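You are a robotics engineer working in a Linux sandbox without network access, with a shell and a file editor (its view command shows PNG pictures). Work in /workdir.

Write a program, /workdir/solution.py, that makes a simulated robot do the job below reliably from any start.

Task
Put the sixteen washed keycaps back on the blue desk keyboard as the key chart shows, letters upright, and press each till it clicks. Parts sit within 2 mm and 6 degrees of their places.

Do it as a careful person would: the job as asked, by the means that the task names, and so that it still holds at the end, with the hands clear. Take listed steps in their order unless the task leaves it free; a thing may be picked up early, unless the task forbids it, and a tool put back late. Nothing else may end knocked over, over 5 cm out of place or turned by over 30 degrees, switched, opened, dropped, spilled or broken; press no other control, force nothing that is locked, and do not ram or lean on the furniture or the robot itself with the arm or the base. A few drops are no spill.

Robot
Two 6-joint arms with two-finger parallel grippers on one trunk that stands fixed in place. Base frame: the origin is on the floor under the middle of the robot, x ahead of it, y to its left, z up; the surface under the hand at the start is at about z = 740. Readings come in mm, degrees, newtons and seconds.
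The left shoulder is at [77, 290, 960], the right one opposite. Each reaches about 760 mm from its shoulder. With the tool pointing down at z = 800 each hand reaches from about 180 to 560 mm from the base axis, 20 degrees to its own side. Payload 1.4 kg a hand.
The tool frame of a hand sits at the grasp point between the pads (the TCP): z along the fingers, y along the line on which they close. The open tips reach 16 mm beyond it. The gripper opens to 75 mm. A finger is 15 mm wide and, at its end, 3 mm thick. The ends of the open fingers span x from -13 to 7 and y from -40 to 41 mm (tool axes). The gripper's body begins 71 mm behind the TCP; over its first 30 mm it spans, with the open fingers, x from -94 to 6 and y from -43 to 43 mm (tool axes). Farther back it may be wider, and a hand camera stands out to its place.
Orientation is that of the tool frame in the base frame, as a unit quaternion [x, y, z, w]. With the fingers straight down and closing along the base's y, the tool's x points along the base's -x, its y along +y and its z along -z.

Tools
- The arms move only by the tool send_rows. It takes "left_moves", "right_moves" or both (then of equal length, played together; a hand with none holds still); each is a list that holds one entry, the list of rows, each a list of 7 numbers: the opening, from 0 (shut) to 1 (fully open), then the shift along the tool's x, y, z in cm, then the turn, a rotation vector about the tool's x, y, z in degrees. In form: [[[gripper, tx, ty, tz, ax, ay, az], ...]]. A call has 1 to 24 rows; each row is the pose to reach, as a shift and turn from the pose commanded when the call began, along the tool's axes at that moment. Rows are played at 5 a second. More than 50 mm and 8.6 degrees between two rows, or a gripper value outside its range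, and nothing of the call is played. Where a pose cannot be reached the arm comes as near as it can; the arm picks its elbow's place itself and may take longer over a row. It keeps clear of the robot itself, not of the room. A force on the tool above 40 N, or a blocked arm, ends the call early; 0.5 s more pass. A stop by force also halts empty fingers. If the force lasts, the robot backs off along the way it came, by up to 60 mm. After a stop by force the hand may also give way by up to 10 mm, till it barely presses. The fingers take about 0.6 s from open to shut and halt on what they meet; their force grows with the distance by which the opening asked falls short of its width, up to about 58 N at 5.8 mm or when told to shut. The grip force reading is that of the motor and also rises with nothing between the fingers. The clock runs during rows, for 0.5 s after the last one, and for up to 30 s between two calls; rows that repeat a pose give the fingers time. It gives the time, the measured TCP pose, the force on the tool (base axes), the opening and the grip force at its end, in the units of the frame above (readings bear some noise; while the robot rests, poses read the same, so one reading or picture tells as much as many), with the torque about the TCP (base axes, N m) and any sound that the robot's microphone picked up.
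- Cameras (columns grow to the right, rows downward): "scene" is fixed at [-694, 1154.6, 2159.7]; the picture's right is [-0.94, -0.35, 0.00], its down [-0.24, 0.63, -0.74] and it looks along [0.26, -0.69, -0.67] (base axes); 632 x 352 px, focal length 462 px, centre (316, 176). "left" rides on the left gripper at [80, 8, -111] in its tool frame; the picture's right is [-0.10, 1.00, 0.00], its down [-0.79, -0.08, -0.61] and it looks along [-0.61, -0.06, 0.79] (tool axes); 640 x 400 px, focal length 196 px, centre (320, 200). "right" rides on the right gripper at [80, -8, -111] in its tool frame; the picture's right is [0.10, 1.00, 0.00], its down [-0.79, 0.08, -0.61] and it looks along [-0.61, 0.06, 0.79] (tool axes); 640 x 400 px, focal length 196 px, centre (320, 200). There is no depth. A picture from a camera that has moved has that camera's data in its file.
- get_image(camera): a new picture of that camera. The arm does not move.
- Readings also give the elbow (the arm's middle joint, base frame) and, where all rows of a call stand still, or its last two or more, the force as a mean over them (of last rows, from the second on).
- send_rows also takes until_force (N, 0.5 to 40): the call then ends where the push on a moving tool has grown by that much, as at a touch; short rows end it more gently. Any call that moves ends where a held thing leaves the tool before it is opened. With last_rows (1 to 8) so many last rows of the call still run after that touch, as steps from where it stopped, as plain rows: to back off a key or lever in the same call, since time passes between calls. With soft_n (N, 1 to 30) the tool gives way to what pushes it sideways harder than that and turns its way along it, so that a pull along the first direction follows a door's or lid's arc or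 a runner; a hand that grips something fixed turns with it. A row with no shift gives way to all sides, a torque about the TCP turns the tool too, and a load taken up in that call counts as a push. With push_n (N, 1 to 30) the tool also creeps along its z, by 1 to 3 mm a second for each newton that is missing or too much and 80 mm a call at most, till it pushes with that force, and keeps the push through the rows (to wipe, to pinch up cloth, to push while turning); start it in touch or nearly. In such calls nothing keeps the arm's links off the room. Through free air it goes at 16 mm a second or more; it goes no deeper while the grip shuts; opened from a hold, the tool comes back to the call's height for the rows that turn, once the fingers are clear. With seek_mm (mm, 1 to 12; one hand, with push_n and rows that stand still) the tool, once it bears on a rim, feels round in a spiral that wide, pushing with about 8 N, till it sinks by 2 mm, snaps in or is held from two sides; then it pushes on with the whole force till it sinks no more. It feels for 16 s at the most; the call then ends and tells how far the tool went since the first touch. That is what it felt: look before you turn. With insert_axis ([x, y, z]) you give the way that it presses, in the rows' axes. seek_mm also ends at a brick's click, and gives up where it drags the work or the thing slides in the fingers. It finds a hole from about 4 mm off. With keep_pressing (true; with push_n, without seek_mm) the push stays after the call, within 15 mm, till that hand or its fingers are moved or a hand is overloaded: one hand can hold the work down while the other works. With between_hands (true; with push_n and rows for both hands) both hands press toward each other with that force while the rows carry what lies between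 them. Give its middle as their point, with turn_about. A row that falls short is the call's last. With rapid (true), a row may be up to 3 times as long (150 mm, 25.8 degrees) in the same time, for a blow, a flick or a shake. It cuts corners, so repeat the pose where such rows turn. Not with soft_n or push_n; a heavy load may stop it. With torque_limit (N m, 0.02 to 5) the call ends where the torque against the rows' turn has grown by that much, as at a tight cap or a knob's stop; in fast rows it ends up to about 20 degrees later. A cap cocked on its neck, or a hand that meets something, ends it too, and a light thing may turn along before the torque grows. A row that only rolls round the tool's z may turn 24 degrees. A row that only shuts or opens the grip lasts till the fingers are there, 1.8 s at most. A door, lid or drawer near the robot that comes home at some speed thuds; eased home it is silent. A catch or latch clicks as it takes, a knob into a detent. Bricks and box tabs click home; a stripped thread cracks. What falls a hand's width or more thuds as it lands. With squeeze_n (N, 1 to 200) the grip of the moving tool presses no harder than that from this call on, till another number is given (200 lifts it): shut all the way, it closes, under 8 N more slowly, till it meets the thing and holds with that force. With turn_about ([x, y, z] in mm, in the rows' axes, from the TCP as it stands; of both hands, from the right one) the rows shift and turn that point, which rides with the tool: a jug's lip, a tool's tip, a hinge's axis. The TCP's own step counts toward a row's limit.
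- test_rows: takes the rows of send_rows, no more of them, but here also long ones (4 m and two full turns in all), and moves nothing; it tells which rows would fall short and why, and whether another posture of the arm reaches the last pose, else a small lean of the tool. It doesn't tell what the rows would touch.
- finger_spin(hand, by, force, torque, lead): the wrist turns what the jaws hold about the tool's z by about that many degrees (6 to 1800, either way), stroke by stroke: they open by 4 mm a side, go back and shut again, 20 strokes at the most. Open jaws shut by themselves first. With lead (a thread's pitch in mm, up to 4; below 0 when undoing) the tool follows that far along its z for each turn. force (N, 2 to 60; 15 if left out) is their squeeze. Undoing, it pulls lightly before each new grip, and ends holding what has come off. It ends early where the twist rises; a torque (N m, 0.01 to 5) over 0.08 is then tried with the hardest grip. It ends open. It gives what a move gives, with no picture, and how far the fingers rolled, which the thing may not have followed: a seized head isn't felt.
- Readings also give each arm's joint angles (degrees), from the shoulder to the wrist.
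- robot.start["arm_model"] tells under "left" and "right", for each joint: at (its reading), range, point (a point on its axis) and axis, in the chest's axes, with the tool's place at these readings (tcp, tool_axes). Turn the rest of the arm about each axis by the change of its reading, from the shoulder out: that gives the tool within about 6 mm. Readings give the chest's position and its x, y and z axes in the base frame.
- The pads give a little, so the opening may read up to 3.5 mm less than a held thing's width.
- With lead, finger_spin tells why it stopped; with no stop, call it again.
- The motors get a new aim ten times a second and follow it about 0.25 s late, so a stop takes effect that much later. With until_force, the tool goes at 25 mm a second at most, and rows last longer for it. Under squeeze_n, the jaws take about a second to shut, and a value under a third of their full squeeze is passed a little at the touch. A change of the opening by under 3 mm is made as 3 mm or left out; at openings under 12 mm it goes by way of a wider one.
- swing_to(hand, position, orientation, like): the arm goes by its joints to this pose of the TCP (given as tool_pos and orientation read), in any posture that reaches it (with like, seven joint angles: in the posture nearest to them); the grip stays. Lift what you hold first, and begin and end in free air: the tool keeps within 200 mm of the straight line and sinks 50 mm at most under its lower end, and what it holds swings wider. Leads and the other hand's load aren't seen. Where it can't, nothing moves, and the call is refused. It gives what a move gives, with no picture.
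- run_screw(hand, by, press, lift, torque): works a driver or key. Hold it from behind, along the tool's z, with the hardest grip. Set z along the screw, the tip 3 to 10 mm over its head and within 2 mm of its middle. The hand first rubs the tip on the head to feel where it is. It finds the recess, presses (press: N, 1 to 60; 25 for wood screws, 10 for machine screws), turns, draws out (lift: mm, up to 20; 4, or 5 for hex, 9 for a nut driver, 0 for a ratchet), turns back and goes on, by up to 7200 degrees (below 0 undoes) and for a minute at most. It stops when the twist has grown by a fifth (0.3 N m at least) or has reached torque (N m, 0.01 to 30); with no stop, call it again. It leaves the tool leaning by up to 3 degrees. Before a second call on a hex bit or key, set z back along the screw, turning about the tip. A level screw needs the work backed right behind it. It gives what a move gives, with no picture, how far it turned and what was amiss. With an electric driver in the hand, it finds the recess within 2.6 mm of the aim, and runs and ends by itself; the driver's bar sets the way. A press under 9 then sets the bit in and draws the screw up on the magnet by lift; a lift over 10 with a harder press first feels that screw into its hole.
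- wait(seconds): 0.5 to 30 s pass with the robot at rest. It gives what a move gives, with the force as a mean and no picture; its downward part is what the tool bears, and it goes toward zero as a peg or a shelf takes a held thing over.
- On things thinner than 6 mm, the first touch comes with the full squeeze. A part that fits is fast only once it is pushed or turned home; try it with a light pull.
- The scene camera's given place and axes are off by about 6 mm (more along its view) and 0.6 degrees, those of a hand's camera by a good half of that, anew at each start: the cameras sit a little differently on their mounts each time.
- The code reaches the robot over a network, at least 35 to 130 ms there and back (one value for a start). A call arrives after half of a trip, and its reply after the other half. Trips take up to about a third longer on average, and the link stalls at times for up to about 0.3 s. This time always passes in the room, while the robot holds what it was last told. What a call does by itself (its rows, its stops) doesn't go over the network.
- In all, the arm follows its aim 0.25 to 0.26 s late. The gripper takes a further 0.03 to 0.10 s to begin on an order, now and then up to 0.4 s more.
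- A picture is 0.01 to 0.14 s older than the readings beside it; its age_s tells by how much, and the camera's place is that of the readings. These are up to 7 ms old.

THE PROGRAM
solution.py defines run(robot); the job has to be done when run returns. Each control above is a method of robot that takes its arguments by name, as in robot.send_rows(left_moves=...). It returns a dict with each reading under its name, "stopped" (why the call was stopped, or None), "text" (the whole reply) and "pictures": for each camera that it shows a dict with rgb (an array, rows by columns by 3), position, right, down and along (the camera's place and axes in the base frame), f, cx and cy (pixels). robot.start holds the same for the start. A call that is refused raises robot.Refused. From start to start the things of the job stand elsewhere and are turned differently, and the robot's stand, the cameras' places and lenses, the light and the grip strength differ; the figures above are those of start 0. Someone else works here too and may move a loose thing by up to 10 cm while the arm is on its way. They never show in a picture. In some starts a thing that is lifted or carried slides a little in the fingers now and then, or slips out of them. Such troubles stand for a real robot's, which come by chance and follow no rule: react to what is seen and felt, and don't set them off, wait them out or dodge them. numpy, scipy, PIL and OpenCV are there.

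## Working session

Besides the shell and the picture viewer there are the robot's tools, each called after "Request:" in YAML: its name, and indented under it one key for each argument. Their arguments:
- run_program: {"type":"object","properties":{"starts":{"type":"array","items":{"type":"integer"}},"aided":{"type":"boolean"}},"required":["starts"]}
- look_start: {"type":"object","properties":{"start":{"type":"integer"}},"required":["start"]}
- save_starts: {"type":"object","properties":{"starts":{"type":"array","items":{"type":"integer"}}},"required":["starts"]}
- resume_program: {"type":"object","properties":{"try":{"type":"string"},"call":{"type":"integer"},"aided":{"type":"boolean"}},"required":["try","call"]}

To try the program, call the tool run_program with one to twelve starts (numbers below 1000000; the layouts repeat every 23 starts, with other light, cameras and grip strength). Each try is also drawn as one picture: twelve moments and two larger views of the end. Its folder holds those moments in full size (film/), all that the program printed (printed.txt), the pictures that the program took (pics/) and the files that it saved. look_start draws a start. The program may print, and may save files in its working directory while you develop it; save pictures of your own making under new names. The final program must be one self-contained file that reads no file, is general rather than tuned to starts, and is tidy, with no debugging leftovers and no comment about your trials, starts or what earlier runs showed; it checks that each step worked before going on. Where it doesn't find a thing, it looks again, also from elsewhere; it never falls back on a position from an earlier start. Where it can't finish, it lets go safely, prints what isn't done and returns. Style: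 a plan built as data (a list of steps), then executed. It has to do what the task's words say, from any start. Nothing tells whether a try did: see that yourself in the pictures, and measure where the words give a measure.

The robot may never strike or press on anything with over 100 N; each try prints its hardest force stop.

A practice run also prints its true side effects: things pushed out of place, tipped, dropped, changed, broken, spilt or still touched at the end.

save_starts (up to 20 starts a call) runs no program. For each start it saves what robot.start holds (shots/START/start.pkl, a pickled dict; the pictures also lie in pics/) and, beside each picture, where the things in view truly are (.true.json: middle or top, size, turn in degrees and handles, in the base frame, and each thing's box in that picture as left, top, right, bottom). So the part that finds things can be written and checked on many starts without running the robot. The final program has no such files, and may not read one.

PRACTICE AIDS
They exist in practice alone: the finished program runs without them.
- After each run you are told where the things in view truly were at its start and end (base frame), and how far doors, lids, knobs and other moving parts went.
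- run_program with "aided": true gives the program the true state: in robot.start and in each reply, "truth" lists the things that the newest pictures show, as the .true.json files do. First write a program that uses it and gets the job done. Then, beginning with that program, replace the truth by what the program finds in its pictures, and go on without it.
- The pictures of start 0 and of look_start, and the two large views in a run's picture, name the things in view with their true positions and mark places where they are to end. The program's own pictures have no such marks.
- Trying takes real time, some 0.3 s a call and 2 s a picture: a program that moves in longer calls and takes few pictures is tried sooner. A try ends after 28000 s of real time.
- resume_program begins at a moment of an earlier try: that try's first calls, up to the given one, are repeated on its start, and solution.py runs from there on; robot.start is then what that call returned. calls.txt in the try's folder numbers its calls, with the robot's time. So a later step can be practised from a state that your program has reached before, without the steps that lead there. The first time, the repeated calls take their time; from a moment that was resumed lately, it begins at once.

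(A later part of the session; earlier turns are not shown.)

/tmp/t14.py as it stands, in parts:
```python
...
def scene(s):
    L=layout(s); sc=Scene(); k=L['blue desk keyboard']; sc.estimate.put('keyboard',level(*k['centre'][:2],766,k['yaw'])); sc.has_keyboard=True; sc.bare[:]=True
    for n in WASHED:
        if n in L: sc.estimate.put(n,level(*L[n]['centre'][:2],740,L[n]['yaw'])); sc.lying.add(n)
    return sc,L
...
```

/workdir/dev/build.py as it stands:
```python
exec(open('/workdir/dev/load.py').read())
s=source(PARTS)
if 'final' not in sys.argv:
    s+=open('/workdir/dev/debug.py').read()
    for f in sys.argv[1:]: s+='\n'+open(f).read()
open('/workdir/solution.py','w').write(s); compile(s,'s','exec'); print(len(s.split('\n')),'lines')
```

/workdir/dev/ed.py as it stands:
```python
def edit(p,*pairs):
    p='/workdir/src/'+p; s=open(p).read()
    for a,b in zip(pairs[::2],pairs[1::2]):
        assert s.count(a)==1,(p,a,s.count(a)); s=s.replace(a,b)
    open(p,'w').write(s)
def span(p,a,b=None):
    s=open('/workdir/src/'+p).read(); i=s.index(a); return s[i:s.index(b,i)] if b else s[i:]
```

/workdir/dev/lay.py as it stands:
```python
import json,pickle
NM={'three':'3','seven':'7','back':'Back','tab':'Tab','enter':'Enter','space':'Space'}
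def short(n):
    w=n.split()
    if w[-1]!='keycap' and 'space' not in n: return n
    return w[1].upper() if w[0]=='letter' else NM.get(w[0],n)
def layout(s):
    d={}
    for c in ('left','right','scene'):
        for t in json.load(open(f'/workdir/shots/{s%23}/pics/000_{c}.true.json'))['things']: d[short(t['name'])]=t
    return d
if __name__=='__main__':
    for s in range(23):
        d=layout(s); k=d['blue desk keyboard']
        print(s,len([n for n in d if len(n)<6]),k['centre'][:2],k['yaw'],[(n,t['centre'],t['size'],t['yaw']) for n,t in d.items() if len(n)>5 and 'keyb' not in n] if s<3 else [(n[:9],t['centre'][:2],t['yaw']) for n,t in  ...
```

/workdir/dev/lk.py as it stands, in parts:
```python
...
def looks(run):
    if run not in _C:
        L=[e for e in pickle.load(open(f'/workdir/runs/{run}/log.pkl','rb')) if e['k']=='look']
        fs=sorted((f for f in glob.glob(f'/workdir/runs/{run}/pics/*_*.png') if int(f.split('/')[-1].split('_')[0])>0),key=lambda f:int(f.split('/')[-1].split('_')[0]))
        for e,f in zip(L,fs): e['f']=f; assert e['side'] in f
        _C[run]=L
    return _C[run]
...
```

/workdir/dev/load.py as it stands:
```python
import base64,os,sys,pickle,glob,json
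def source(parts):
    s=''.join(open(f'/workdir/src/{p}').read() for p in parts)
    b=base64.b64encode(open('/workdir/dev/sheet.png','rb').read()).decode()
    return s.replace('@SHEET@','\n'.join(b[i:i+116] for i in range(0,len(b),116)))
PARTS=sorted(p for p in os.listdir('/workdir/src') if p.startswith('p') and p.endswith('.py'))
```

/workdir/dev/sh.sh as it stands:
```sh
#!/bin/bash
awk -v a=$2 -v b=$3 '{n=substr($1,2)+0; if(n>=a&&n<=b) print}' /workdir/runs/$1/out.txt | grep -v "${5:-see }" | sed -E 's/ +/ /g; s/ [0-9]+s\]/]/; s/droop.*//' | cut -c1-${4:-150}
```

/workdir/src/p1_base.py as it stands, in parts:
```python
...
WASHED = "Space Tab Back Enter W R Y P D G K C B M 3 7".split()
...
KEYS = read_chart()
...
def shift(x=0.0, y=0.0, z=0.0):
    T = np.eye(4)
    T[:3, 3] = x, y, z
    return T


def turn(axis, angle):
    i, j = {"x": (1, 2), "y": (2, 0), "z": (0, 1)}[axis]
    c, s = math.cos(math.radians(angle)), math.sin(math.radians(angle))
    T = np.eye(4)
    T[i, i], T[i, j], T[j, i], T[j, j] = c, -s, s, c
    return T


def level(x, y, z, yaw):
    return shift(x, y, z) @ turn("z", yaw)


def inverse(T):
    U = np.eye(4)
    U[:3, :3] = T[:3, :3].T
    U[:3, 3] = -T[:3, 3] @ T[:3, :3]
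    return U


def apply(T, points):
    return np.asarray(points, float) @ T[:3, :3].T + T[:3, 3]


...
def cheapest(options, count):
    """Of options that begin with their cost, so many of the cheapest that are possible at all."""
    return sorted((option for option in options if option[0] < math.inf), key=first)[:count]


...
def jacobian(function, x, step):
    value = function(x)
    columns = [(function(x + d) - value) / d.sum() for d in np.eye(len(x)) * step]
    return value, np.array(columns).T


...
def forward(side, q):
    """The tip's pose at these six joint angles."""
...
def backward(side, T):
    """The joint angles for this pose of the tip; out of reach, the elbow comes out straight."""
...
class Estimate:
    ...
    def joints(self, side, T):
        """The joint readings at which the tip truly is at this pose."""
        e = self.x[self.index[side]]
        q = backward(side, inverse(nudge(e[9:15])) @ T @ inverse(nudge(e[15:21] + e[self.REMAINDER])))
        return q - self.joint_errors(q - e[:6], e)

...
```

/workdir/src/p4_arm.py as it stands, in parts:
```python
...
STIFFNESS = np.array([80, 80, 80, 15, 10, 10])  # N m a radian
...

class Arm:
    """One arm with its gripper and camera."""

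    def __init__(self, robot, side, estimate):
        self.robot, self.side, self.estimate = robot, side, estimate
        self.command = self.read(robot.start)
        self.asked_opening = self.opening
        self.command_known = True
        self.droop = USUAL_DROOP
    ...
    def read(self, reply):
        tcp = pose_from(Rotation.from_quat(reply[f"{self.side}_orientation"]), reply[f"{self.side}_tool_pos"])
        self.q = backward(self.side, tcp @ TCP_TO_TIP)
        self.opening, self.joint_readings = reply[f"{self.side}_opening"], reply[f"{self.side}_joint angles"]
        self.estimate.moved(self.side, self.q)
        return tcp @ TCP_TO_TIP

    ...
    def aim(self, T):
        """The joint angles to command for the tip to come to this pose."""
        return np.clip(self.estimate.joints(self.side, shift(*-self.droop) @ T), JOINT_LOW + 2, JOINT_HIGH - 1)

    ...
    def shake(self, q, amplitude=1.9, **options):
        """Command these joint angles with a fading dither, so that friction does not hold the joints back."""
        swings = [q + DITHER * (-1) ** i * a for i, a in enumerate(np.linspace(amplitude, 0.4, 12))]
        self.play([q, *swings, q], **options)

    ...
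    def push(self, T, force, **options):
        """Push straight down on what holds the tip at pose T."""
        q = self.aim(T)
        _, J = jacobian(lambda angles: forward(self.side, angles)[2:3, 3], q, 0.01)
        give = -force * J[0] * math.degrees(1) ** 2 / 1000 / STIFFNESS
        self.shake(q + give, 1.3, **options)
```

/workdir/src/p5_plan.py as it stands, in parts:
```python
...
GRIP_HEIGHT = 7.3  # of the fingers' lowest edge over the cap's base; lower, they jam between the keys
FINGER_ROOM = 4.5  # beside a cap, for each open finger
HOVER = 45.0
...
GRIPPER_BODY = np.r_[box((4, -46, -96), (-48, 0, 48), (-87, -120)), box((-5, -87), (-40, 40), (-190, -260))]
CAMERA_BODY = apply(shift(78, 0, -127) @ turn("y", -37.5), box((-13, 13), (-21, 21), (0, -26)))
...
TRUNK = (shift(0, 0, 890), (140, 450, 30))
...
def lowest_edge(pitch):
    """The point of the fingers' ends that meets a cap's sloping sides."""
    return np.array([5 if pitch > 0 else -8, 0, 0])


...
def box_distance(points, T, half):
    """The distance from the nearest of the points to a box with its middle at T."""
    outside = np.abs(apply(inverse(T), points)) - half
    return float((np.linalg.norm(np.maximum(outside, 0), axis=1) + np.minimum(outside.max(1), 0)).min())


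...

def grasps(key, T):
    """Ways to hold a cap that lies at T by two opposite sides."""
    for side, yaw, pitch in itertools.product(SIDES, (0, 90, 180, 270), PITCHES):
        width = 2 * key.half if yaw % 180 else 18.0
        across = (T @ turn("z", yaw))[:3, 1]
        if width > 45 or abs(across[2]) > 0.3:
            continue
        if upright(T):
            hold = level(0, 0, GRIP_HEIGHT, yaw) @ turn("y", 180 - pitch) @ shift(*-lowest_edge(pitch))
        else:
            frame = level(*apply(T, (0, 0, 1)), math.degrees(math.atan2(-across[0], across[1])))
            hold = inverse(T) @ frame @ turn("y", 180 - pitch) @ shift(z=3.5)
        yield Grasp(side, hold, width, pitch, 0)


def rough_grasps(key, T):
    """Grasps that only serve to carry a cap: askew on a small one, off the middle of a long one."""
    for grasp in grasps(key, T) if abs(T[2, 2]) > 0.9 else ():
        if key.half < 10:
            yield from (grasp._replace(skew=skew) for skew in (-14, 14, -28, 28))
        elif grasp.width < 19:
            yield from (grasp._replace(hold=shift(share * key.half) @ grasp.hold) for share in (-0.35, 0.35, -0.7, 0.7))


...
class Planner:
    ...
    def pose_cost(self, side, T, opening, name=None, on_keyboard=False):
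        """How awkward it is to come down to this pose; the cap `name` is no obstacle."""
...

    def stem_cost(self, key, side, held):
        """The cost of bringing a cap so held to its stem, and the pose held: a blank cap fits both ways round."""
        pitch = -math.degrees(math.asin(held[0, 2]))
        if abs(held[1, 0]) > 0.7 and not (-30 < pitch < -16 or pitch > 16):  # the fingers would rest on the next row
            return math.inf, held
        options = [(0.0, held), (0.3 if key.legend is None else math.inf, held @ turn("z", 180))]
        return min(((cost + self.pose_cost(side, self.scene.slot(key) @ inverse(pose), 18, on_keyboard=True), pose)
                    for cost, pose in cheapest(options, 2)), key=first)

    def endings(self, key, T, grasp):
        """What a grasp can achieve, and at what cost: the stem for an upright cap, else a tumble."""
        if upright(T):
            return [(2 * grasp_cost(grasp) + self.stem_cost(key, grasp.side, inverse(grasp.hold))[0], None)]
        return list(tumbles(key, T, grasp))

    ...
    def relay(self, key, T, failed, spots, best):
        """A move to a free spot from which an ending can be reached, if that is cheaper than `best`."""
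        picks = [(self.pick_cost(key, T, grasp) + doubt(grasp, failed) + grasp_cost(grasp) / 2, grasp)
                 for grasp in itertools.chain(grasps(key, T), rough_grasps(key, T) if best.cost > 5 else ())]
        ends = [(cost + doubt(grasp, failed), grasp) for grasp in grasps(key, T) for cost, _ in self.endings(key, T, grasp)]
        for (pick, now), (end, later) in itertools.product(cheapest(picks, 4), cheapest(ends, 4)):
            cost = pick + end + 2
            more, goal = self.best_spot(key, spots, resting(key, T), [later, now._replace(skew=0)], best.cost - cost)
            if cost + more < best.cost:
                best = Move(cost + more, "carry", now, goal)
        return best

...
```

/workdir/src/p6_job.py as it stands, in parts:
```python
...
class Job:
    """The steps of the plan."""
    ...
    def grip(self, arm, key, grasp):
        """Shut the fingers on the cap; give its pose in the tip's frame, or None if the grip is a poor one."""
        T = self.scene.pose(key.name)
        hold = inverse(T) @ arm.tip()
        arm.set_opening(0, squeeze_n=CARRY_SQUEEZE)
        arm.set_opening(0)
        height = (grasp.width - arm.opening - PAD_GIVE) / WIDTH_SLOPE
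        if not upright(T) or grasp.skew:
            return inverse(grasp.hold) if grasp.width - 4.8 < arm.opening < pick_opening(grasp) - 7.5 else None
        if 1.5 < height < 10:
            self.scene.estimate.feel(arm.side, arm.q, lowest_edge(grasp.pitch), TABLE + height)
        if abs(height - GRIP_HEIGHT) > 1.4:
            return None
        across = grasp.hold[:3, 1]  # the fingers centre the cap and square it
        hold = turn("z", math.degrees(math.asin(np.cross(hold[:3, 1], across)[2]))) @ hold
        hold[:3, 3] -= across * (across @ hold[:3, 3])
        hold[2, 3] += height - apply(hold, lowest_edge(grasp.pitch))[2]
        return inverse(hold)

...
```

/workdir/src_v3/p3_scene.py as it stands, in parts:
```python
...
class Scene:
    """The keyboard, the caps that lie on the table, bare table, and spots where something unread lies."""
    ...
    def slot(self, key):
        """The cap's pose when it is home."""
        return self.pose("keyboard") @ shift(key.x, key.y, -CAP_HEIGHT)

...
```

```bash
cd /workdir && cat dev/off.py dev/lk.py dev/ed.py | head -60; cat > /tmp/b1.py <<'E'
exec(open('/workdir/dev/off.py').read()); exec(open('/workdir/dev/lk.py').read())
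import re,glob
for d in sorted(glob.glob('/workdir/runs/0[23]*/out.txt')):
    run=d.split('/')[-2]
    T=open(d).read().split('\n')
    hits=[(int(re.match(r'\[(\d+)',l)[1]),l) for l in T if "robot's body" in l]
    if not hits: continue
    try: L=looks(run)
    except Exception: continue
    for n,l in hits:
        e=[x for x in L if x['n']<n][-1]
        pushes=[x for x in T if x.startswith('[') and 'push ' in x and e['n']<int(re.match(r'\[(\d+)',x)[1])<n]
        if not e['load']: continue
        f=(6,12,17,22,27)[min(len(pushes),4)]
        side=e['side']; q=backward(side,shift(z=-15)@forward(side,e['q']))
        _, J = jacobian(lambda a: forward(side, a)[2:3, 3], q, 0.01)
        out=[]
        for F in (0,f):
            P=forward(side,q-F*J[0]*math.degrees(1)**2/1000/STIFFNESS)
            out.append('%.0f/%.0f'%(box_distance(apply(P,CAMERA_BODY),*TRUNK),box_distance(apply(P,GRIPPER_BODY),*TRUNK)))
        print(run,n,side,e['step'],'F',f,out,P[:3,3].round(),apply(P,CAMERA_BODY).mean(0).round(),re.search('short by [\d.]+',l)[0],q.round())
E
python3 /tmp/b1.py
```

```text
exec(open('/workdir/dev/load.py').read())
exec(source(PARTS))
np.set_printoptions(precision=2, suppress=True, linewidth=200)
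exec(open('/workdir/dev/lay.py').read().split("if __name__")[0])
def campose(j):
    T=np.eye(4); T[:3,:3]=Rotation.from_matrix(np.array([j['right'],j['down'],j['along']]).T).as_matrix(); T[:3,3]=j['position']; return T
def tippose(r,side):
    T=np.eye(4); T[:3,:3]=Rotation.from_quat(r[side+'_orientation']).as_matrix(); T[:3,3]=r[side+'_tool_pos']; return T@TCP_TO_TIP
def given_mount(s,side):
    st=pickle.load(open(f'/workdir/shots/{s}/start.pkl','rb')); return inverse(tippose(st,side))@campose(st['pictures'][side])
def loadpic(f,side,given,mount,opening):
    j=json.load(open(f[:-4]+'.json')); j['rgb']=cv2.imread(f)[:,:,::-1]
    return Picture(j,side,backward(side,campose(j)@inverse(given)),opening,mount)
import glob,pickle,json,cv2
_C={}
def looks(run):
    if run not in _C:
        L=[e for e in pickle.load(open(f'/workdir/runs/{run}/log.pkl','rb')) if e['k']=='look']
        fs=sorted((f for f in glob.glob(f'/workdir/runs/{run}/pics/*_*.png') if int(f.split('/')[-1].split('_')[0])>0),key=lambda f:int(f.split('/')[-1].split('_')[0]))
        for e,f in zip(L,fs): e['f']=f; assert e['side'] in f
        _C[run]=L
    return _C[run]
def look_at(a):
    r,n=a.split(':'); return [e for e in looks(r) if e['n']<=int(n)][-1]
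def pic(e):
    j=json.load(open(e['f'][:-4]+'.json')); j['rgb']=cv2.imread(e['f'])[:,:,::-1]
    return Picture(j,e['side'],e['q'],e['opening'],e['mount'],e['load'] and Load(KEYS[e['load'][0]],None,e['load'][1],e['opening']))
def edit(p,*pairs):
    p='/workdir/src/'+p; s=open(p).read()
    for a,b in zip(pairs[::2],pairs[1::2]):
        assert s.count(a)==1,(p,a,s.count(a)); s=s.replace(a,b)
    open(p,'w').write(s)
def span(p,a,b=None):
    s=open('/workdir/src/'+p).read(); i=s.index(a); return s[i:s.index(b,i)] if b else s[i:]/tmp/b1.py:21: SyntaxWarning: invalid escape sequence '\d'
  print(run,n,side,e['step'],'F',f,out,P[:3,3].round(),apply(P,CAMERA_BODY).mean(0).round(),re.search('short by [\d.]+',l)[0],q.round())
Traceback (most recent call last):
  File "/tmp/b1.py", line 11, in <module>
    e=[x for x in L if x['n']<n][-1]
      ~~~~~~~~~~~~~~~~~~~~~~~~~~^^^^
IndexError: list index out of range
```

```bash
cd /workdir && sed -i "s/        e=\[x for x in L if x\['n'\]<n\]\[-1\]/        e=([None]+[x for x in L if x['n']<n])[-1]\n        if e is None: continue/; s/re.search('short/re.search(r'short/" /tmp/b1.py && python3 /tmp/b1.py 2>&1 | cut -c1-190 | tail -30
```

```text
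023_start4 505 right 3 F 22 ['26/41', '6/44'] [191. -47. 708.] [173.   7. 860.] short by 13.0 [ 45.  29. 132.  11.  61. 102.]
023_start4 881 right 3 F 22 ['26/41', '6/43'] [192. -46. 710.] [173.  10. 861.] short by 14.0 [ 46.  29. 131.  13.  62. 102.]
023_start9 563 left Enter F 27 ['36/115', '52/90'] [268. -95. 669.] [179. -72. 802.] short by 4.0 [62. 64. 50. 51. 98. 35.]
038_start0 273 left D F 17 ['44/129', '18/111'] [290. 223. 742.] [178. 205. 858.] short by 9.0 [ 20.  14. 140.   8.  98.  25.]
038_start11 193 right W F 12 ['17/115', '8/104'] [275.  59. 737.] [167.  69. 858.] short by 11.0 [57. 43. 89. 36. 98. 62.]
038_start11 228 right W F 12 ['16/114', '8/104'] [275.  61. 735.] [167.  71. 856.] short by 14.0 [58. 44. 88. 37. 98. 62.]
038_start11 229 right W F 17 ['16/114', '16/101'] [268.  47. 722.] [163.  63. 844.] short by 20.0 [58. 44. 88. 37. 98. 62.]
038_start11 399 right D F 6 ['24/110', '18/104'] [302.  56. 757.] [177.  61. 859.] short by 5.0 [ 57.  39.  96.  29. 105.  61.]
038_start11 400 right D F 12 ['24/110', '19/99'] [291.  39. 739.] [170.  51. 846.] short by 27.0 [ 57.  39.  96.  29. 105.  61.]
038_start11 615 right 3 F 17 ['200/41', '186/30'] [261.  60. 714.] [346.  61. 852.] short by 8.0 [  68.   44.   92.   36.   98. -108.]
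```

```bash
cd /workdir && cp -r src src_v4 && cat > /tmp/e1.py <<'E'
exec(open('/workdir/dev/ed.py').read())
edit('p4_arm.py', span('p4_arm.py','        q = self.aim(T)\n        _, J'), '''        self.shake(pushing(self.side, self.aim(T), force), 1.3, **options)
''',
'class Arm:', '''def pushing(side, q, force):
    """The joint angles to command for an arm that is held at q to push down with this force."""
    _, J = jacobian(lambda angles: forward(side, angles)[2:3, 3], q, 0.01)
    return q - force * J[0] * math.degrees(1) ** 2 / 1000 / STIFFNESS


class Arm:''')
edit('p5_plan.py',
'FINGER_ROOM = 4.5', 'DEEP_GRIP_HEIGHT = 5.0  # for a cap that only goes to another spot on the table\nFINGER_ROOM = 4.5',
'def grasps(key, T):', 'def grasps(key, T, height=GRIP_HEIGHT):',
'level(0, 0, GRIP_HEIGHT, yaw)', 'level(0, 0, height, yaw)',
'for grasp in grasps(key, T) if abs(T[2, 2]) > 0.9 else ():', 'for grasp in grasps(key, T, DEEP_GRIP_HEIGHT) if abs(T[2, 2]) > 0.9 else ():',
'''itertools.chain(grasps(key, T), rough_grasps(key, T) if best.cost > 5 else ())]''','''(*grasps(key, T, DEEP_GRIP_HEIGHT), *(rough_grasps(key, T) if best.cost > 5 else ()))]''',
span('p5_plan.py','    def stem_cost(','    def endings('), '''    def push_cost(self, side, T):
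        """How awkward it is to push down at this pose of the tip: the pose commanded must clear the trunk too."""
        cost = self.pose_cost(side, T, 18, on_keyboard=True)
        if cost < math.inf:
            commanded = forward(side, pushing(side, self.scene.estimate.joints(side, T), 17))
            for part, least in ((GRIPPER_BODY, 30), (CAMERA_BODY, 16)):
                cost += np.interp(box_distance(apply(commanded, part), *TRUNK), (least, least + 12), (2, 0))
        return cost

    def stem_cost(self, key, side, held):
        """The cost of bringing a cap so held to its stem, and the pose held: a blank cap fits both ways round."""
        pitch = -math.degrees(math.asin(held[0, 2]))
        if abs(held[1, 0]) > 0.7 and not (-30 < pitch < -16 or pitch > 16):  # the fingers would rest on the next row
            return math.inf, held
        options = [(0.0, held), (0.3 if key.legend is None else math.inf, held @ turn("z", 180))]
        return min(((cost + self.push_cost(side, self.scene.slot(key) @ inverse(pose)), pose)
                    for cost, pose in cheapest(options, 2)), key=first)

''')
edit('p6_job.py',
'''        if abs(height - GRIP_HEIGHT) > 1.4:
''','''        aimed = apply(grasp.hold, lowest_edge(grasp.pitch))[2]
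        if abs(height - aimed) > 1.4 + (GRIP_HEIGHT - aimed):
''')
E
python3 /tmp/e1.py && cat dev/t6.py | head -40 && cat /tmp/a3.py | head -20
```

```text
exec(open('/workdir/dev/off.py').read())
import time
for s in range(23):
    L=layout(s); sc=Scene(); k=L['blue desk keyboard']; sc.estimate.put('keyboard',level(*k['centre'][:2],766,k['yaw'])); sc.has_keyboard=True; sc.bare[:]=True
    for n in WASHED:
        if n in L: sc.estimate.put(n,level(*L[n]['centre'][:2],740,L[n]['yaw'])); sc.lying.add(n)
    pl=Planner(sc); o=[]; t=time.time()
    for n in WASHED:
        if n not in L: continue
        d=''
        for i in range(4):
            try: m=pl.next_move(KEYS[n],[])
            except Trouble: d+='FAIL'; break
            d+=('DRAG%s'%(m.goal-sc.pose(n))[:2,3].round() if m.action=='drag' else '')+'%s%d%s '%(m.grasp.side[0],m.grasp.pitch,'s%d'%m.grasp.skew if m.grasp.skew else '')
            if m.goal is None: break
            sc.estimate.put(n,m.goal)
        sc.lying.discard(n)
        if d not in('l12 ','r12 ','l-12 ','r-12 '): o.append(f'{n}:{d.strip()}')
    print(s,'%.0fs'%(time.time()-t),' | '.join(o))
import re,glob,collections,numpy as np
for pat in ('01[5-9]','02[0-2]','023'):
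  D=[];slips=0;G=[]
  for f in sorted(glob.glob('/workdir/runs/%s_start*/out.txt'%pat)):
    g=None
    for l in open(f):
        m=re.search(r'grip ([\d.]+) \[',l)
        if m: g=float(m.group(1)); D.append(0); G.append(g)
        m=re.search(r'load \[.*\] ([\d.]+)',l)
        if m and g: D[-1]=min(D[-1],round(float(m.group(1))-g,1))
        if 'X ' in l and 'slipped' in l: slips+=1
  print(pat,len(D),'slips',slips,sorted(collections.Counter(D).items()))
```

```bash
cd /workdir && cat > dev/yaw.py <<'E'
_EX = dict(W=6, R=-8, Y=10, P=-12, D=7, G=-9, K=14, C=-5, B=8, M=-7)
_slot = Scene.slot
Scene.slot = lambda s, key: _slot(s, key) @ turn('z', _EX.get(key.name, 0))
WASHED_ALL = WASHED
_mp = make_plan
def make_plan():
    return [s for s in _mp() if s[0] is not Job.inspect and (s[0] is not Job.seat or (s[1] in _EX and s[2] == 3.5))]
E
python3 dev/build.py dev/yaw.py
```

```text
1827 lines
```

Request:
run_program:
  starts: [14]
  aided: true

```text
start 14: the program ran to its end; ended at 1434 s after 650 calls; force stops 1, the hardest at 40 N; side effects: none; picture: runs/039_start14/film.png
truly, at the start (base frame, mm): blue desk keyboard middle [423.0, 103.0, 753.0], turned -88.0 degrees; three keycap middle [632.0, -157.0, 745.0], turned 72.0 degrees; seven keycap middle [306.0, 37.0, 745.0], turned -34.0 degrees; back keycap middle [549.0, -71.0, 745.0], turned 87.0 degrees; tab keycap middle [218.0, 6.0, 745.0], turned -109.0 degrees; letter w keycap middle [593.0, 163.0, 745.0], turned -49.0 degrees; letter r keycap middle [480.0, 381.0, 745.0], turned 4.0 degrees; letter y keycap middle [523.0, 333.0, 745.0], turned 34.0 degrees; letter p keycap middle [353.0, -180.0, 745.0], turned 52.0 degrees; letter d keycap middle [572.0, 204.0,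 745.0], turned 163.0 degrees; letter g keycap middle [409.0, -189.0, 745.0], turned -151.0 degrees; letter k keycap middle [556.0, -1.0, 745.0], turned -169.0 degrees; enter keycap middle [246.0, 370.0, 745.0], turned -112.0 degrees; letter c keycap middle [427.0, 293.0, 745.0], turned 113.0 degrees; letter b keycap middle [304.0, 149.0, 745.0], turned 65.0 degrees; letter m keycap middle [303.0, 353.0, 745.0], turned 105.0 degrees
truly, at the end (base frame, mm): blue desk keyboard middle [423.0, 103.0, 753.0], turned -88.0 degrees; three keycap middle [632.0, -157.0, 745.0], turned 72.0 degrees; seven keycap middle [306.0, 37.0, 745.0], turned -34.0 degrees; back keycap middle [549.0, -71.0, 745.0], turned 87.0 degrees; tab keycap middle [218.0, 6.0, 745.0], turned -109.0 degrees; letter w keycap middle [593.0, 163.0, 745.0], turned -49.0 degrees; letter r keycap middle [441.0, 151.0, 761.0], turned -86.0 degrees; letter y keycap middle [442.0, 113.0, 761.0], turned -79.0 degrees; letter p keycap middle [329.0, -29.0, 748.0], turned -155.0 degrees; letter d keycap middle [572.0, 204.0, 745.0], turned 163.0 degrees; letter g keycap middle [423.0, 126.0, 761.0], turned -97.0 degrees; letter k keycap middle [556.0, -1.0, 745.0], turned -169.0 degrees; enter keycap middle [246.0, 370.0, 745.0], turned -112.0 degrees; letter c keycap middle [321.0, 171.0, 748.0], turned 26.0 degrees; letter b keycap middle [267.0, 151.0, 745.0], turned 124.0 degrees; letter m keycap middle [405.0, 78.0, 761.0], turned -95.0 degrees
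seat ['C', 3.5]: it is not to be seen
not done: ['Space', 'Tab', 'Back', 'Enter', 'W', 'P', 'D', 'K', 'C', 'B', '3', '7']
```

```bash
cd /workdir && python3 dev/sum.py 039_start14 | cut -c1-400; grep -n "== seat\|OK\|snap\|stopped" runs/039_start14/out.txt | cut -c1-170 | tail -42
```

```text
===== 039_start14 issing ['Space', 'Tab', 'Back', 'Enter', 'W', 'P', 'D', 'K', 'C', 'B', '3', '7']
R@67: l12>ins(NOCLICK@102)>put l12>ins(NOCLICK@145)>put l20>ins(SLIP@170)>press v1 OK
Y@190: l12(FORCE@201) l12>ins(NOCLICK@241)>put l20>ins OK
P@272: r12>put l-12>ins(SLIP@310) v1 r43t180>put v1
C@384: l-12>ins(SLIP@400) v35(UNSEEN@510)
B@510: l12>ins(NOCLICK@549)>put l12>ins(NOCLICK@592)>put l-27>ins(REACH@612)>put
M@620: l12>ins OK | plain 1
28:[67 112s] == seat W 3.5
30:[67 112s] == seat R 3.5
119:[170 364s]    ! ['stopped in row 4 (left hand): the held thing left the tool; the commanded pose is now the measured one']
132:[188 408s]    ! ['heard: snap']
134:[189 411s]   OK R
135:[190 412s] == seat Y 3.5
143:[201 438s]    ! ['stopped in row 2 (left hand): the force on the tool passed its limit at 40 N (the readings are from after the stop); the commanded pose is now the m
144:[201 438s]   X grip Trouble stopped in row 2 (left hand): the force on the tool passed its limit at 40 N (the readings are from after the stop); the commanded pose is
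201:[267 598s]    ! ['heard: snap']
203:[268 602s]   OK Y
205:[272 609s] == seat P 3.5
231:[310 704s]    ! ['stopped in row 18 (left hand): the held thing left the tool; the commanded pose is now the measured one']
250:[341 779s] == seat D 3.5
252:[341 779s] == seat G 3.5
283:[379 874s]    ! ['heard: snap']
285:[380 877s]   OK G
287:[384 884s] == seat K 3.5
289:[384 884s] == seat C 3.5
303:[400 928s]    ! ['stopped in row 12 (left hand): the held thing left the tool; the commanded pose is now the measured one']
371:[510 1085s] == seat B 3.5
470:[620 1359s] == seat M 3.5
491:[643 1417s]    ! ['heard: snap']
493:[644 1421s]   OK M
```

```bash
cd /workdir && bash dev/sh.sh 039_start14 190 203 200 "zzz" | cut -c1-220; echo; bash dev/sh.sh 039_start14 392 440 170 "see \|settle"; echo; bash dev/sh.sh 039_start14 304 341 170 "see \|settle"; cat dev/m.py
```

```text
[190] == seat Y 3.5
[190] move 0.6 insert left p12 s0 w18 stem
[190] pick Y left p12 s0 w18 [528. 330. 740.] 34 tilt 0
[193] see Y 4 True tip change [-0.19 -0.18 -0.28] 0.09 deg
[195] settle True [ 0.7 -0.46 1.13] 
[196] see Y 4 True tip change [-0.01 0.61 -0.08] 0.18 deg
[199] settle True [ 0.08 -0.29 -0.69] 
[200] see Y 4 True tip change [-0.18 -0.54 -0.13] 0.22 deg
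[201] ! ['stopped in row 2 (left hand): the force on the tool passed its limit at 40 N (the readings are from after the stop); the commanded pose is now the measured one']
[201] X grip Trouble stopped in row 2 (left hand): the force on the tool passed its limit at 40 N (the readings are from after the stop); the commanded pose is now the measured one
[202] move 2.6 insert left p12 s0 w18 stem
[202] pick Y left p12 s0 w18 [528. 330. 740.] 33 tilt 0
[203] anchor True

[397] feel h 8.03 est 8.43
[397] grip 14.0 [ 0.7 -0.04 -0.73 -0.26 0.13 0. ]
[398] insert
[400] ! ['stopped in row 12 (left hand): the held thing left the tool; the commanded pose is now the measured one']
[400] X line_up Trouble it slipped from the fingers
[401] anchor True
[404] view left [422. 186. 840.] -18 True lying 12 unread 14 ([321.0, 171.0, 748.0], 26.0, 104, [738.0, 758.0])
[407] view left [361. 199. 820.] -19 True lying 12 unread 14 ([321.0, 171.0, 748.0], 26.0, 104, [738.0, 758.0])
[410] view left [340. 177. 820.] -24 True lying 12 unread 15 ([321.0, 171.0, 748.0], 26.0, 104, [738.0, 758.0])
[413] view left [338. 200. 820.] -20 True lying 12 unread 15 ([321.0, 171.0, 748.0], 26.0, 104, [738.0, 758.0])
[416] view left [357. 257. 820.] -8 True lying 12 unread 15 ([321.0, 171.0, 748.0], 26.0, 104, [738.0, 758.0])
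[419] view left [444. 453. 820.] 22 True lying 12 unread 15 
[422] view left [414. 101. 880.] -115 True lying 12 unread 15 ([321.0, 171.0, 748.0], 26.0, 104, [738.0, 758.0])
[425] view left [322. 82. 880.] -40 True lying 12 unread 15 ([321.0, 171.0, 748.0], 26.0, 104, [738.0, 758.0])
[428] view left [450. 328. 880.] 90 True lying 12 unread 15 
[431] view left [328. 300. 880.] 0 False lying 12 unread 15 ([321.0, 171.0, 748.0], 26.0, 104, [738.0, 758.0])
[434] view left [441. 134. 880.] -110 True lying 12 unread 15 ([321.0, 171.0, 748.0], 26.0, 104, [738.0, 758.0])
[437] view left [470. 272. 880.] -90 True lying 12 unread 15 ([321.0, 171.0, 748.0], 26.0, 104, [738.0, 758.0])
[440] view left [408. 169. 830.] -63 True lying 12 unread 15 ([321.0, 171.0, 748.0], 26.0, 104, [738.0, 758.0])

[307] feel h 8.47 est 10.31
[307] grip 13.8 [ 0.68 -0.02 -1.17 -0.09 0.22 0. ]
[308] insert
[310] ! ['stopped in row 18 (left hand): the held thing left the tool; the commanded pose is now the measured one']
[310] X line_up Trouble it slipped from the fingers
[311] anchor True
[315] view left [363. -13. 840.] -132 True lying 14 unread 12 ([346.0, 42.0, 745.0], -89.0, 180, [740.0, 751.0])
[315] move 1.8 carry right p43 s0 w18 ([333.0, -35.0, 751.0], 104)
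[317] pick P right p43 s0 w18 [350. 41. 751.] 1 tilt 180
[329] grip 17.0 [0. 0. 0. 0. 0. 0.]
[330] set down [333. -35. 751.] -59
[341] view right [353. -15. 840.] 44 False lying 14 unread 14 ([329.0, -29.0, 748.0], -155.0, 104, [738.0, 758.0])
[341] move 3.5 carry left p43 s0 w18 ([300.0, 88.0, 749.0], 26)
[341] == seat D 3.5
[341] move 3.6 carry left p27 s0 w18 ([540.0, 240.0, 740.0], 0)
[341] == seat G 3.5
[341] move 3.5 carry right p12 s0 w18 ([360.0, -90.0, 740.0], 0)
[341] pick G right p12 s0 w18 [ 410. -191. 740.] -151 tilt 0
import sys,numpy as np
exec(open('/workdir/dev/lk.py').read())
# montage: m.py scale cols crop(x0,y0,x1,y1|-) run:call ...
S=float(sys.argv[1]); cols=int(sys.argv[2]); crop=None if sys.argv[3]=='-' else list(map(int,sys.argv[3].split(','))); ims=[]
for a in sys.argv[4:]:
    e=look_at(a); im=cv2.imread(e['f'])
    if crop: im=im[crop[1]:crop[3],crop[0]:crop[2]]
    im=cv2.resize(im,None,fx=S,fy=S,interpolation=cv2.INTER_CUBIC if S>1 else cv2.INTER_AREA)
    cv2.putText(im,a.split(':')[0].replace('_start','s')+' %d'%e['n'],(3,14),0,0.5,(0,255,255),1); ims.append(im)
while len(ims)%cols: ims.append(ims[0]*0)
cv2.imwrite('/workdir/v/a.png',np.vstack([np.hstack(ims[i:i+cols]) for i in range(0,len(ims),cols)]))
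```

```bash
cd /workdir && python3 dev/m.py 2 3 200,90,440,270 039_start14:404 039_start14:407 039_start14:410 039_start14:413 039_start14:425 039_start14:341
```

```text
(no output)
```

View /workdir/v/a.png

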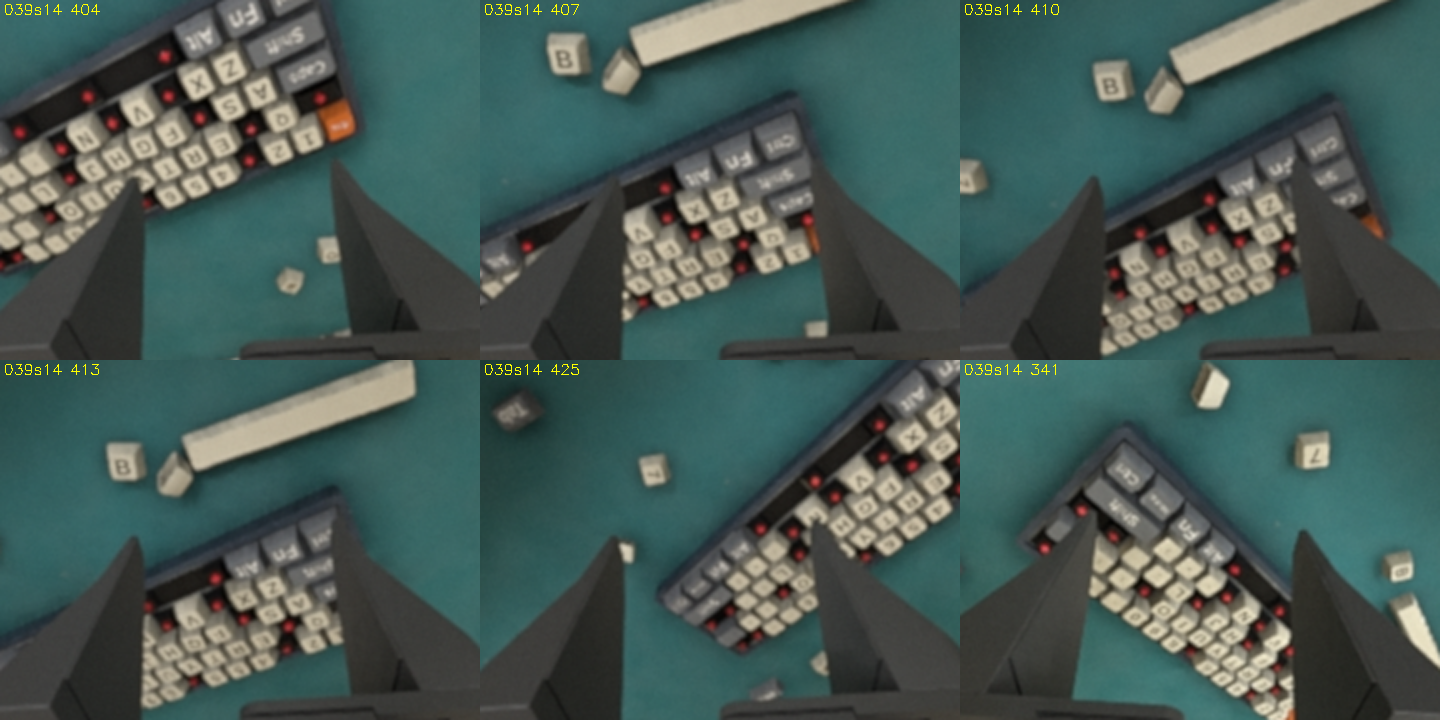

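```bash
cd /workdir && cat > /tmp/b2.py <<'E'
exec(open('/workdir/dev/off.py').read()); exec(open('/workdir/dev/lk.py').read())
import re,glob
for d in sorted(glob.glob('/workdir/runs/0*/out.txt')):
    run=d.split('/')[-2]
    if run<(sys.argv[1] if sys.argv[1:] else '015'): continue
    T=open(d).read().split('\n')
    hits=[(int(re.match(r'\[(\d+)',l)[1]),l.split('X ')[1].split()[0]) for l in T if "slipped from" in l and 'X ' in l]
    if not hits: continue
    try: L=looks(run)
    except Exception: continue
    for n,where in hits:
        b=[x for x in L if x['n']<n]
        if not b: continue
        name=b[-1]['step']; t0=[x['truth'][name] for x in b if name in x['truth']]
        a=[x for x in L if x['n']>n and name in x['truth'] and 'keyboard' in x['truth']]
        row=re.search(r'row (\d+)',[l for l in T if l.startswith('[%d '%n) and 'row' in l][0])[1] if any(l.startswith('[%d '%n) and 'row' in l for l in T) else '?'
        if not a: print(run,n,name,where,'unseen'); continue
        t=a[0]['truth'][name]; k=a[0]['truth']['keyboard']; B=level(*k['centre'][:2],0,k['yaw']); p=apply(inverse(B),t['centre'])
        p0=apply(inverse(B),t0[-1]['centre']) if t0 else np.zeros(3)
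        print(run[:3]+run[9:],n,name,where,'row',row,'from',p0.round().astype(int),'to',p.round().astype(int),'tilt',t['tilt'],'yaw',(t['yaw']-k['yaw']+180)%360-180,'slot',(round(KEYS[name].x),round(KEYS[name].y)), 'ONKB' if p[2]>752 else '')
E
python3 /tmp/b2.py 2>&1 | cut -c1-170; grep -l "heard: pop" runs/*/out.txt
```

```text
0153 157 Tab pick row 4 from [ -16 -200  745] to [ -16 -200  745] tilt 0 yaw -90.0 slot (-129, 19) 
0153 158 Tab seat row ? from [ -16 -200  745] to [ -16 -200  745] tilt 0 yaw -90.0 slot (-129, 19) 
0153 215 W set_down row 4 from [310 -84 780] to [254 -91 745] tilt 180 yaw 113.0 slot (-86, 19) 
0153 216 W seat row ? from [310 -84 780] to [254 -91 745] tilt 180 yaw 113.0 slot (-86, 19) 
0153 294 Y pick row 4 from [ -59 -183  745] to [ -59 -184  745] tilt 0 yaw 9.0 slot (-10, 19) 
0153 295 Y seat row ? from [ -59 -183  745] to [ -59 -184  745] tilt 0 yaw 9.0 slot (-10, 19) 
0153 315 P insert row 13 from [339 -10 779] to [158  50 748] tilt 97 yaw 37.0 slot (67, 19) 
0153 316 P seat row ? from [339 -10 779] to [158  50 748] tilt 97 yaw 37.0 slot (67, 19) 
0153 330 D pick row 5 from [ -76 -122  745] to [ -76 -122  745] tilt 0 yaw -116.0 slot (-62, 0) 
0153 331 D seat row ? from [ -76 -122  745] to [ -76 -122  745] tilt 0 yaw -116.0 slot (-62, 0) 
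0153 345 G pick row 4 from [240  31 745] to [240  31 745] tilt 0 yaw 167.0 slot (-24, 0) 
0153 346 G seat row ? from [240  31 745] to [240  31 745] tilt 0 yaw 167.0 slot (-24, 0) 
0153 406 C pick row 4 from [-183 -138  745] to [-183 -138  745] tilt 0 yaw 151.0 slot (-52, -19) 
0153 407 C seat row ? from [-183 -138  745] to [-183 -138  745] tilt 0 yaw 151.0 slot (-52, -19) 
01612 114 W pick row 2 from [296 -81 745] to [296 -79 745] tilt 0 yaw -46.0 slot (-86, 19) 
01612 187 P pick row 1 from [  28 -152  745] to [  29 -151  745] tilt 0 yaw -104.0 slot (67, 19) 
0163 91 R pick row 5 from [ -17 -116  745] to [ -17 -116  745] tilt 0 yaw 178.0 slot (-48, 19) 
0163 181 D pick row 6 from [ -76 -120  745] to [ -80 -119  745] tilt 0 yaw -118.0 slot (-62, 0) 
0169 214 3 pick row 7 from [ 136 -124  745] to [ 187 -101  748] tilt 104 yaw 27.0 slot (-76, 38) 
01912 103 Tab insert row 5 from [-127   18  778] to [-128   19  761] tilt 0 yaw 2.0 slot (-129, 19) ONKB
01912 960 R pick row 5 from [ -58 -114  745] to [ -58 -115  745] tilt 0 yaw -8.0 slot (-48, 19) 
01912 980 R pick row 5 from [ -58 -115  745] to [ -57 -115  745] tilt 0 yaw -8.0 slot (-48, 19) 
01912 994 R pick row 4 from [ -57 -115  745] to [ -57 -117  745] tilt 0 yaw -9.0 slot (-48, 19) 
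01912 1038 Y pick row 4 from [-172 -117  745] to [-174 -116  745] tilt 0 yaw -108.0 slot (-10, 19) 
01912 1412 B line_up row 3 from [ -18 -175  745] to [  14 -175  745] tilt 180 yaw 94.0 slot (-14, -19) 
01912 1961 7 pick row 4 from [-175 -160  745] to [-175 -160  745] tilt 0 yaw -146.0 slot (0, 38) 
01912 2013 7 pick row 5 from [-175 -160  745] to [-175 -160  745] tilt 0 yaw -147.0 slot (0, 38) 
01912 3232 Enter pick row 5 from [236 -27 745] to [237 -27 745] tilt 0 yaw -132.0 slot (121, 0) 
01912 3972 7 insert row 13 from [  1  37 772] to [  0  38 761] tilt 0 yaw 0.0 slot (0, 38) ONKB
01921 165 Back line_up row 13 from [102 116 745] to [127  83 745] tilt 180 yaw -7.0 slot (124, 38) 
01921 581 W pick row 4 from [ 16 100 745] to [ 16 101 745] tilt 0 yaw -113.0 slot (-86, 19) 
01921 661 P set_down row 8 from [ 76 -99 783] to [ 78 -98 745] tilt 0 yaw 7.0 slot (67, 19) 
01921 953 3 line_up row 24 from [140  67 745] to [-85 106 745] tilt 180 yaw -180.0 slot (-76, 38) 
0193 576 R pick row 3 from [ -21 -112  745] to [ -20 -111  745] tilt 0 yaw 176.0 slot (-48, 19) 
0193 618 R pick row 3 from [ -19 -112  745] to [ -19 -112  745] tilt 0 yaw 176.0 slot (-48, 19) 
0193 688 R line_up row 6 from [-41  20 792] to [-46  20 762] tilt 0 yaw 1.0 slot (-48, 19) ONKB
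0193 1046 Y insert row 8 from [ -8  19 773] to [ -9  19 761] tilt 0 yaw 0.0 slot (-10, 19) ONKB
0193 1537 D pick row 5 from [ -74 -113  745] to [ -75 -113  745] tilt 0 yaw -117.0 slot (-62, 0) 
0193 1554 D pick row 5 from [ -75 -113  745] to [ -76 -113  745] tilt 0 yaw -116.0 slot (-62, 0) 
0193 1572 D pick row 5 from [ -76 -113  745] to [ -75 -113  745] tilt 0 yaw -116.0 slot (-62, 0) 
0193 2814 Enter set_down row 1 from [129  -4 771] to [126   0 764] tilt 5 yaw 1.0 slot (121, 0) ONKB
0199 457 W pick row 5 from [330 -27 745] to [331 -28 745] tilt 0 yaw 107.0 slot (-86, 19) 
0199 498 W pick row 5 from [331 -28 745] to [329 -29 745] tilt 0 yaw 106.0 slot (-86, 19) 
0199 515 W pick row 4 from [329 -29 745] to [329 -27 745] tilt 0 yaw 107.0 slot (-86, 19) 
0199 575 W pick row 5 from [ -47 -110  745] to [ -46 -110  745] tilt 0 yaw 107.0 slot (-86, 19) 
0199 658 P pick row 5 from [  35 -136  745] to [  36 -136  745] tilt 0 yaw -104.0 slot (67, 19) 
0199 675 P pick row 4 from [  36 -136  745] to [  35 -136  745] tilt 0 yaw -103.0 slot (67, 19) 
0199 689 P pick row 5 from [  35 -136  745] to [  36 -136  745] tilt 0 yaw -103.0 slot (67, 19) 
0199 846 G set_down row 5 from [-25   2 778] to [-24   0 761] tilt 0 yaw 1.0 slot (-24, 0) ONKB
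0199 1209 K set_down row 5 from [  26 -124  782] to [  26 -125  745] tilt 0 yaw -67.0 slot (33, 0) 
0199 2268 7 set_down row 3 from [ 69 -94 745] to [ 86 -65 745] tilt 180 yaw 86.0 slot (0, 38) 
02316 597 Space line_up row 14 from [133 107 745] to [135  84 745] tilt 180 yaw 160.0 slot (-12, -38) 
02316 829 W set_down row 7 from [-72 126 745] to [-70  71 745] tilt 0 yaw -70.0 slot (-86, 19) 
0239 375 C line_up row 24 from [-228  135  745] to [-160   -4  748] tilt 104 yaw -6.0 slot (-52, -19) 
03810 247 M line_up row 14 from [ 22 -20 796] to [ 24 -19 762] tilt 0 yaw -3.0 slot (24, -19) ONKB
03811 325 Y push_home row 7 from [-10  20 777] to [-10  20 762] tilt 0 yaw -5.0 slot (-10, 19) ONKB
03811 427 D line_up row 10 from [-62  -6 797] to [-62   0 762] tilt 0 yaw -1.0 slot (-62, 0) ONKB
0386 411 Back line_up row 15 from [359 117 745] to [137  72 745] tilt 180 yaw -6.0 slot (124, 38) 
0386 927 7 set_down row 20 from [-140 -245  745] to [-134 -149  745] tilt 0 yaw -66.0 slot (0, 38) 
0386 942 7 line_up row 11 from [-134 -149  745] to [-37  82 748] tilt 104 yaw -9.0 slot (0, 38) 
03914 170 R line_up row 4 from [-51  22 785] to [-47  20 762] tilt 0 yaw 2.0 slot (-48, 19) ONKB
03914 310 P line_up row 18 from [ 189 -103  745] to [ 58 -79 745] tilt 180 yaw -1.0 slot (67, 19) 
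03914 400 C line_up row 12 from [-190   11  745] to [ -72 -100  748] tilt 104 yaw 114.0 slot (-52, -19) 
runs/023_start3/out.txt
runs/023_start4/out.txt
runs/023_start8/out.txt
```

```bash
cd /workdir && cat > /tmp/b3.py <<'E'
import re,glob,sys,collections,numpy as np
R=[]
for f in sorted(glob.glob('/workdir/runs/0*/out.txt')):
    run=f.split('/')[-2]
    if run<sys.argv[1]: continue
    cur=None
    for l in open(f):
        m=re.search(r'pick (\S+) (\w+) p(-?\d+) s(-?\d+) w(\d+).*tilt (\d+)',l)
        if m: pk=m.groups()
        m=re.search(r'\[(\d+) (\d+)s\] +grip ([\d.]+) \[',l)
        if m: cur=dict(run=run,n=int(m[1]),t=int(m[2]),o=float(m[3]),pk=pk,slip=0,slide=0,do=0); R.append(cur)
        m=re.search(r'load \[ *(\S+) +(\S+) *\] ([\d.]+)',l)
        if m and cur: cur['do']=min(cur['do'],float(m[3])-cur['o'])
        m=re.search(r'\[(\d+) (\d+)s\].*X (\w+).*slipped',l)
        if m and cur: cur['slip']=(m[3],int(m[2])-cur['t']); cur=None
H=collections.defaultdict(lambda:[0,0])
for r in R:
    if r['pk'][5]!='0' or r['pk'][3]!='0': continue
    h=(float(r['pk'][4])-r['o']-0.35)/(5/11); r['h']=h
    H[int(h*2)/2][0]+=1; H[int(h*2)/2][1]+=bool(r['slip'])
    if r['slip']: print(r['run'],r['n'],r['pk'][:3],'h %.1f'%h,r['slip'],'do %.1f'%r['do'])
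print(sorted(H.items()))
E
python3 /tmp/b3.py 023
```

```text
023_start16 595 ('Space', 'right', '-27') h 4.5 ('line_up', 5) do 0.0
023_start9 373 ('C', 'left', '-12') h 5.6 ('line_up', 9) do 0.0
038_start10 242 ('M', 'right', '12') h 6.7 ('line_up', 12) do -0.3
038_start11 318 ('Y', 'right', '27') h 8.7 ('push_home', 16) do 0.0
038_start11 422 ('D', 'left', '-12') h 7.8 ('line_up', 11) do 0.0
038_start6 408 ('Back', 'right', '20') h 8.7 ('line_up', 12) do 0.0
038_start6 925 ('7', 'left', '-20') h 7.1 ('set_down', 7) do 0.0
038_start6 940 ('7', 'left', '-12') h 7.8 ('line_up', 6) do 0.0
039_start14 165 ('R', 'left', '20') h 8.5 ('line_up', 10) do 0.0
039_start14 307 ('P', 'left', '-12') h 8.5 ('line_up', 12) do 0.0
039_start14 397 ('C', 'left', '-12') h 8.0 ('line_up', 11) do 0.0
[(2.5, [1, 0]), (3.0, [6, 0]), (3.5, [8, 0]), (4.0, [13, 0]), (4.5, [40, 1]), (5.0, [19, 0]), (5.5, [37, 1]), (6.0, [51, 0]), (6.5, [23, 1]), (7.0, [50, 1]), (7.5, [57, 2]), (8.0, [38, 3]), (8.5, [7, 2])]
```

```bash
cd /workdir && sed -n '308,311p' runs/039_start14/calls.txt | cut -c1-300; ls runs/039_start14/pics | head -5; grep -n "^\[30[89]\|^\[310" runs/039_start14/out.txt | cut -c1-150
```

```text
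308 694.4 s send_rows
309 699.8 s send_rows
310 703.9 s send_rows
311 704.7 s swing_to
000_left.json
000_left.png
000_right.json
000_right.png
000_scene.json
230:[308 694s]   insert
231:[310 704s]    ! ['stopped in row 18 (left hand): the held thing left the tool; the commanded pose is now the measured one']
232:[310 704s]   X line_up Trouble it slipped from the fingers
```

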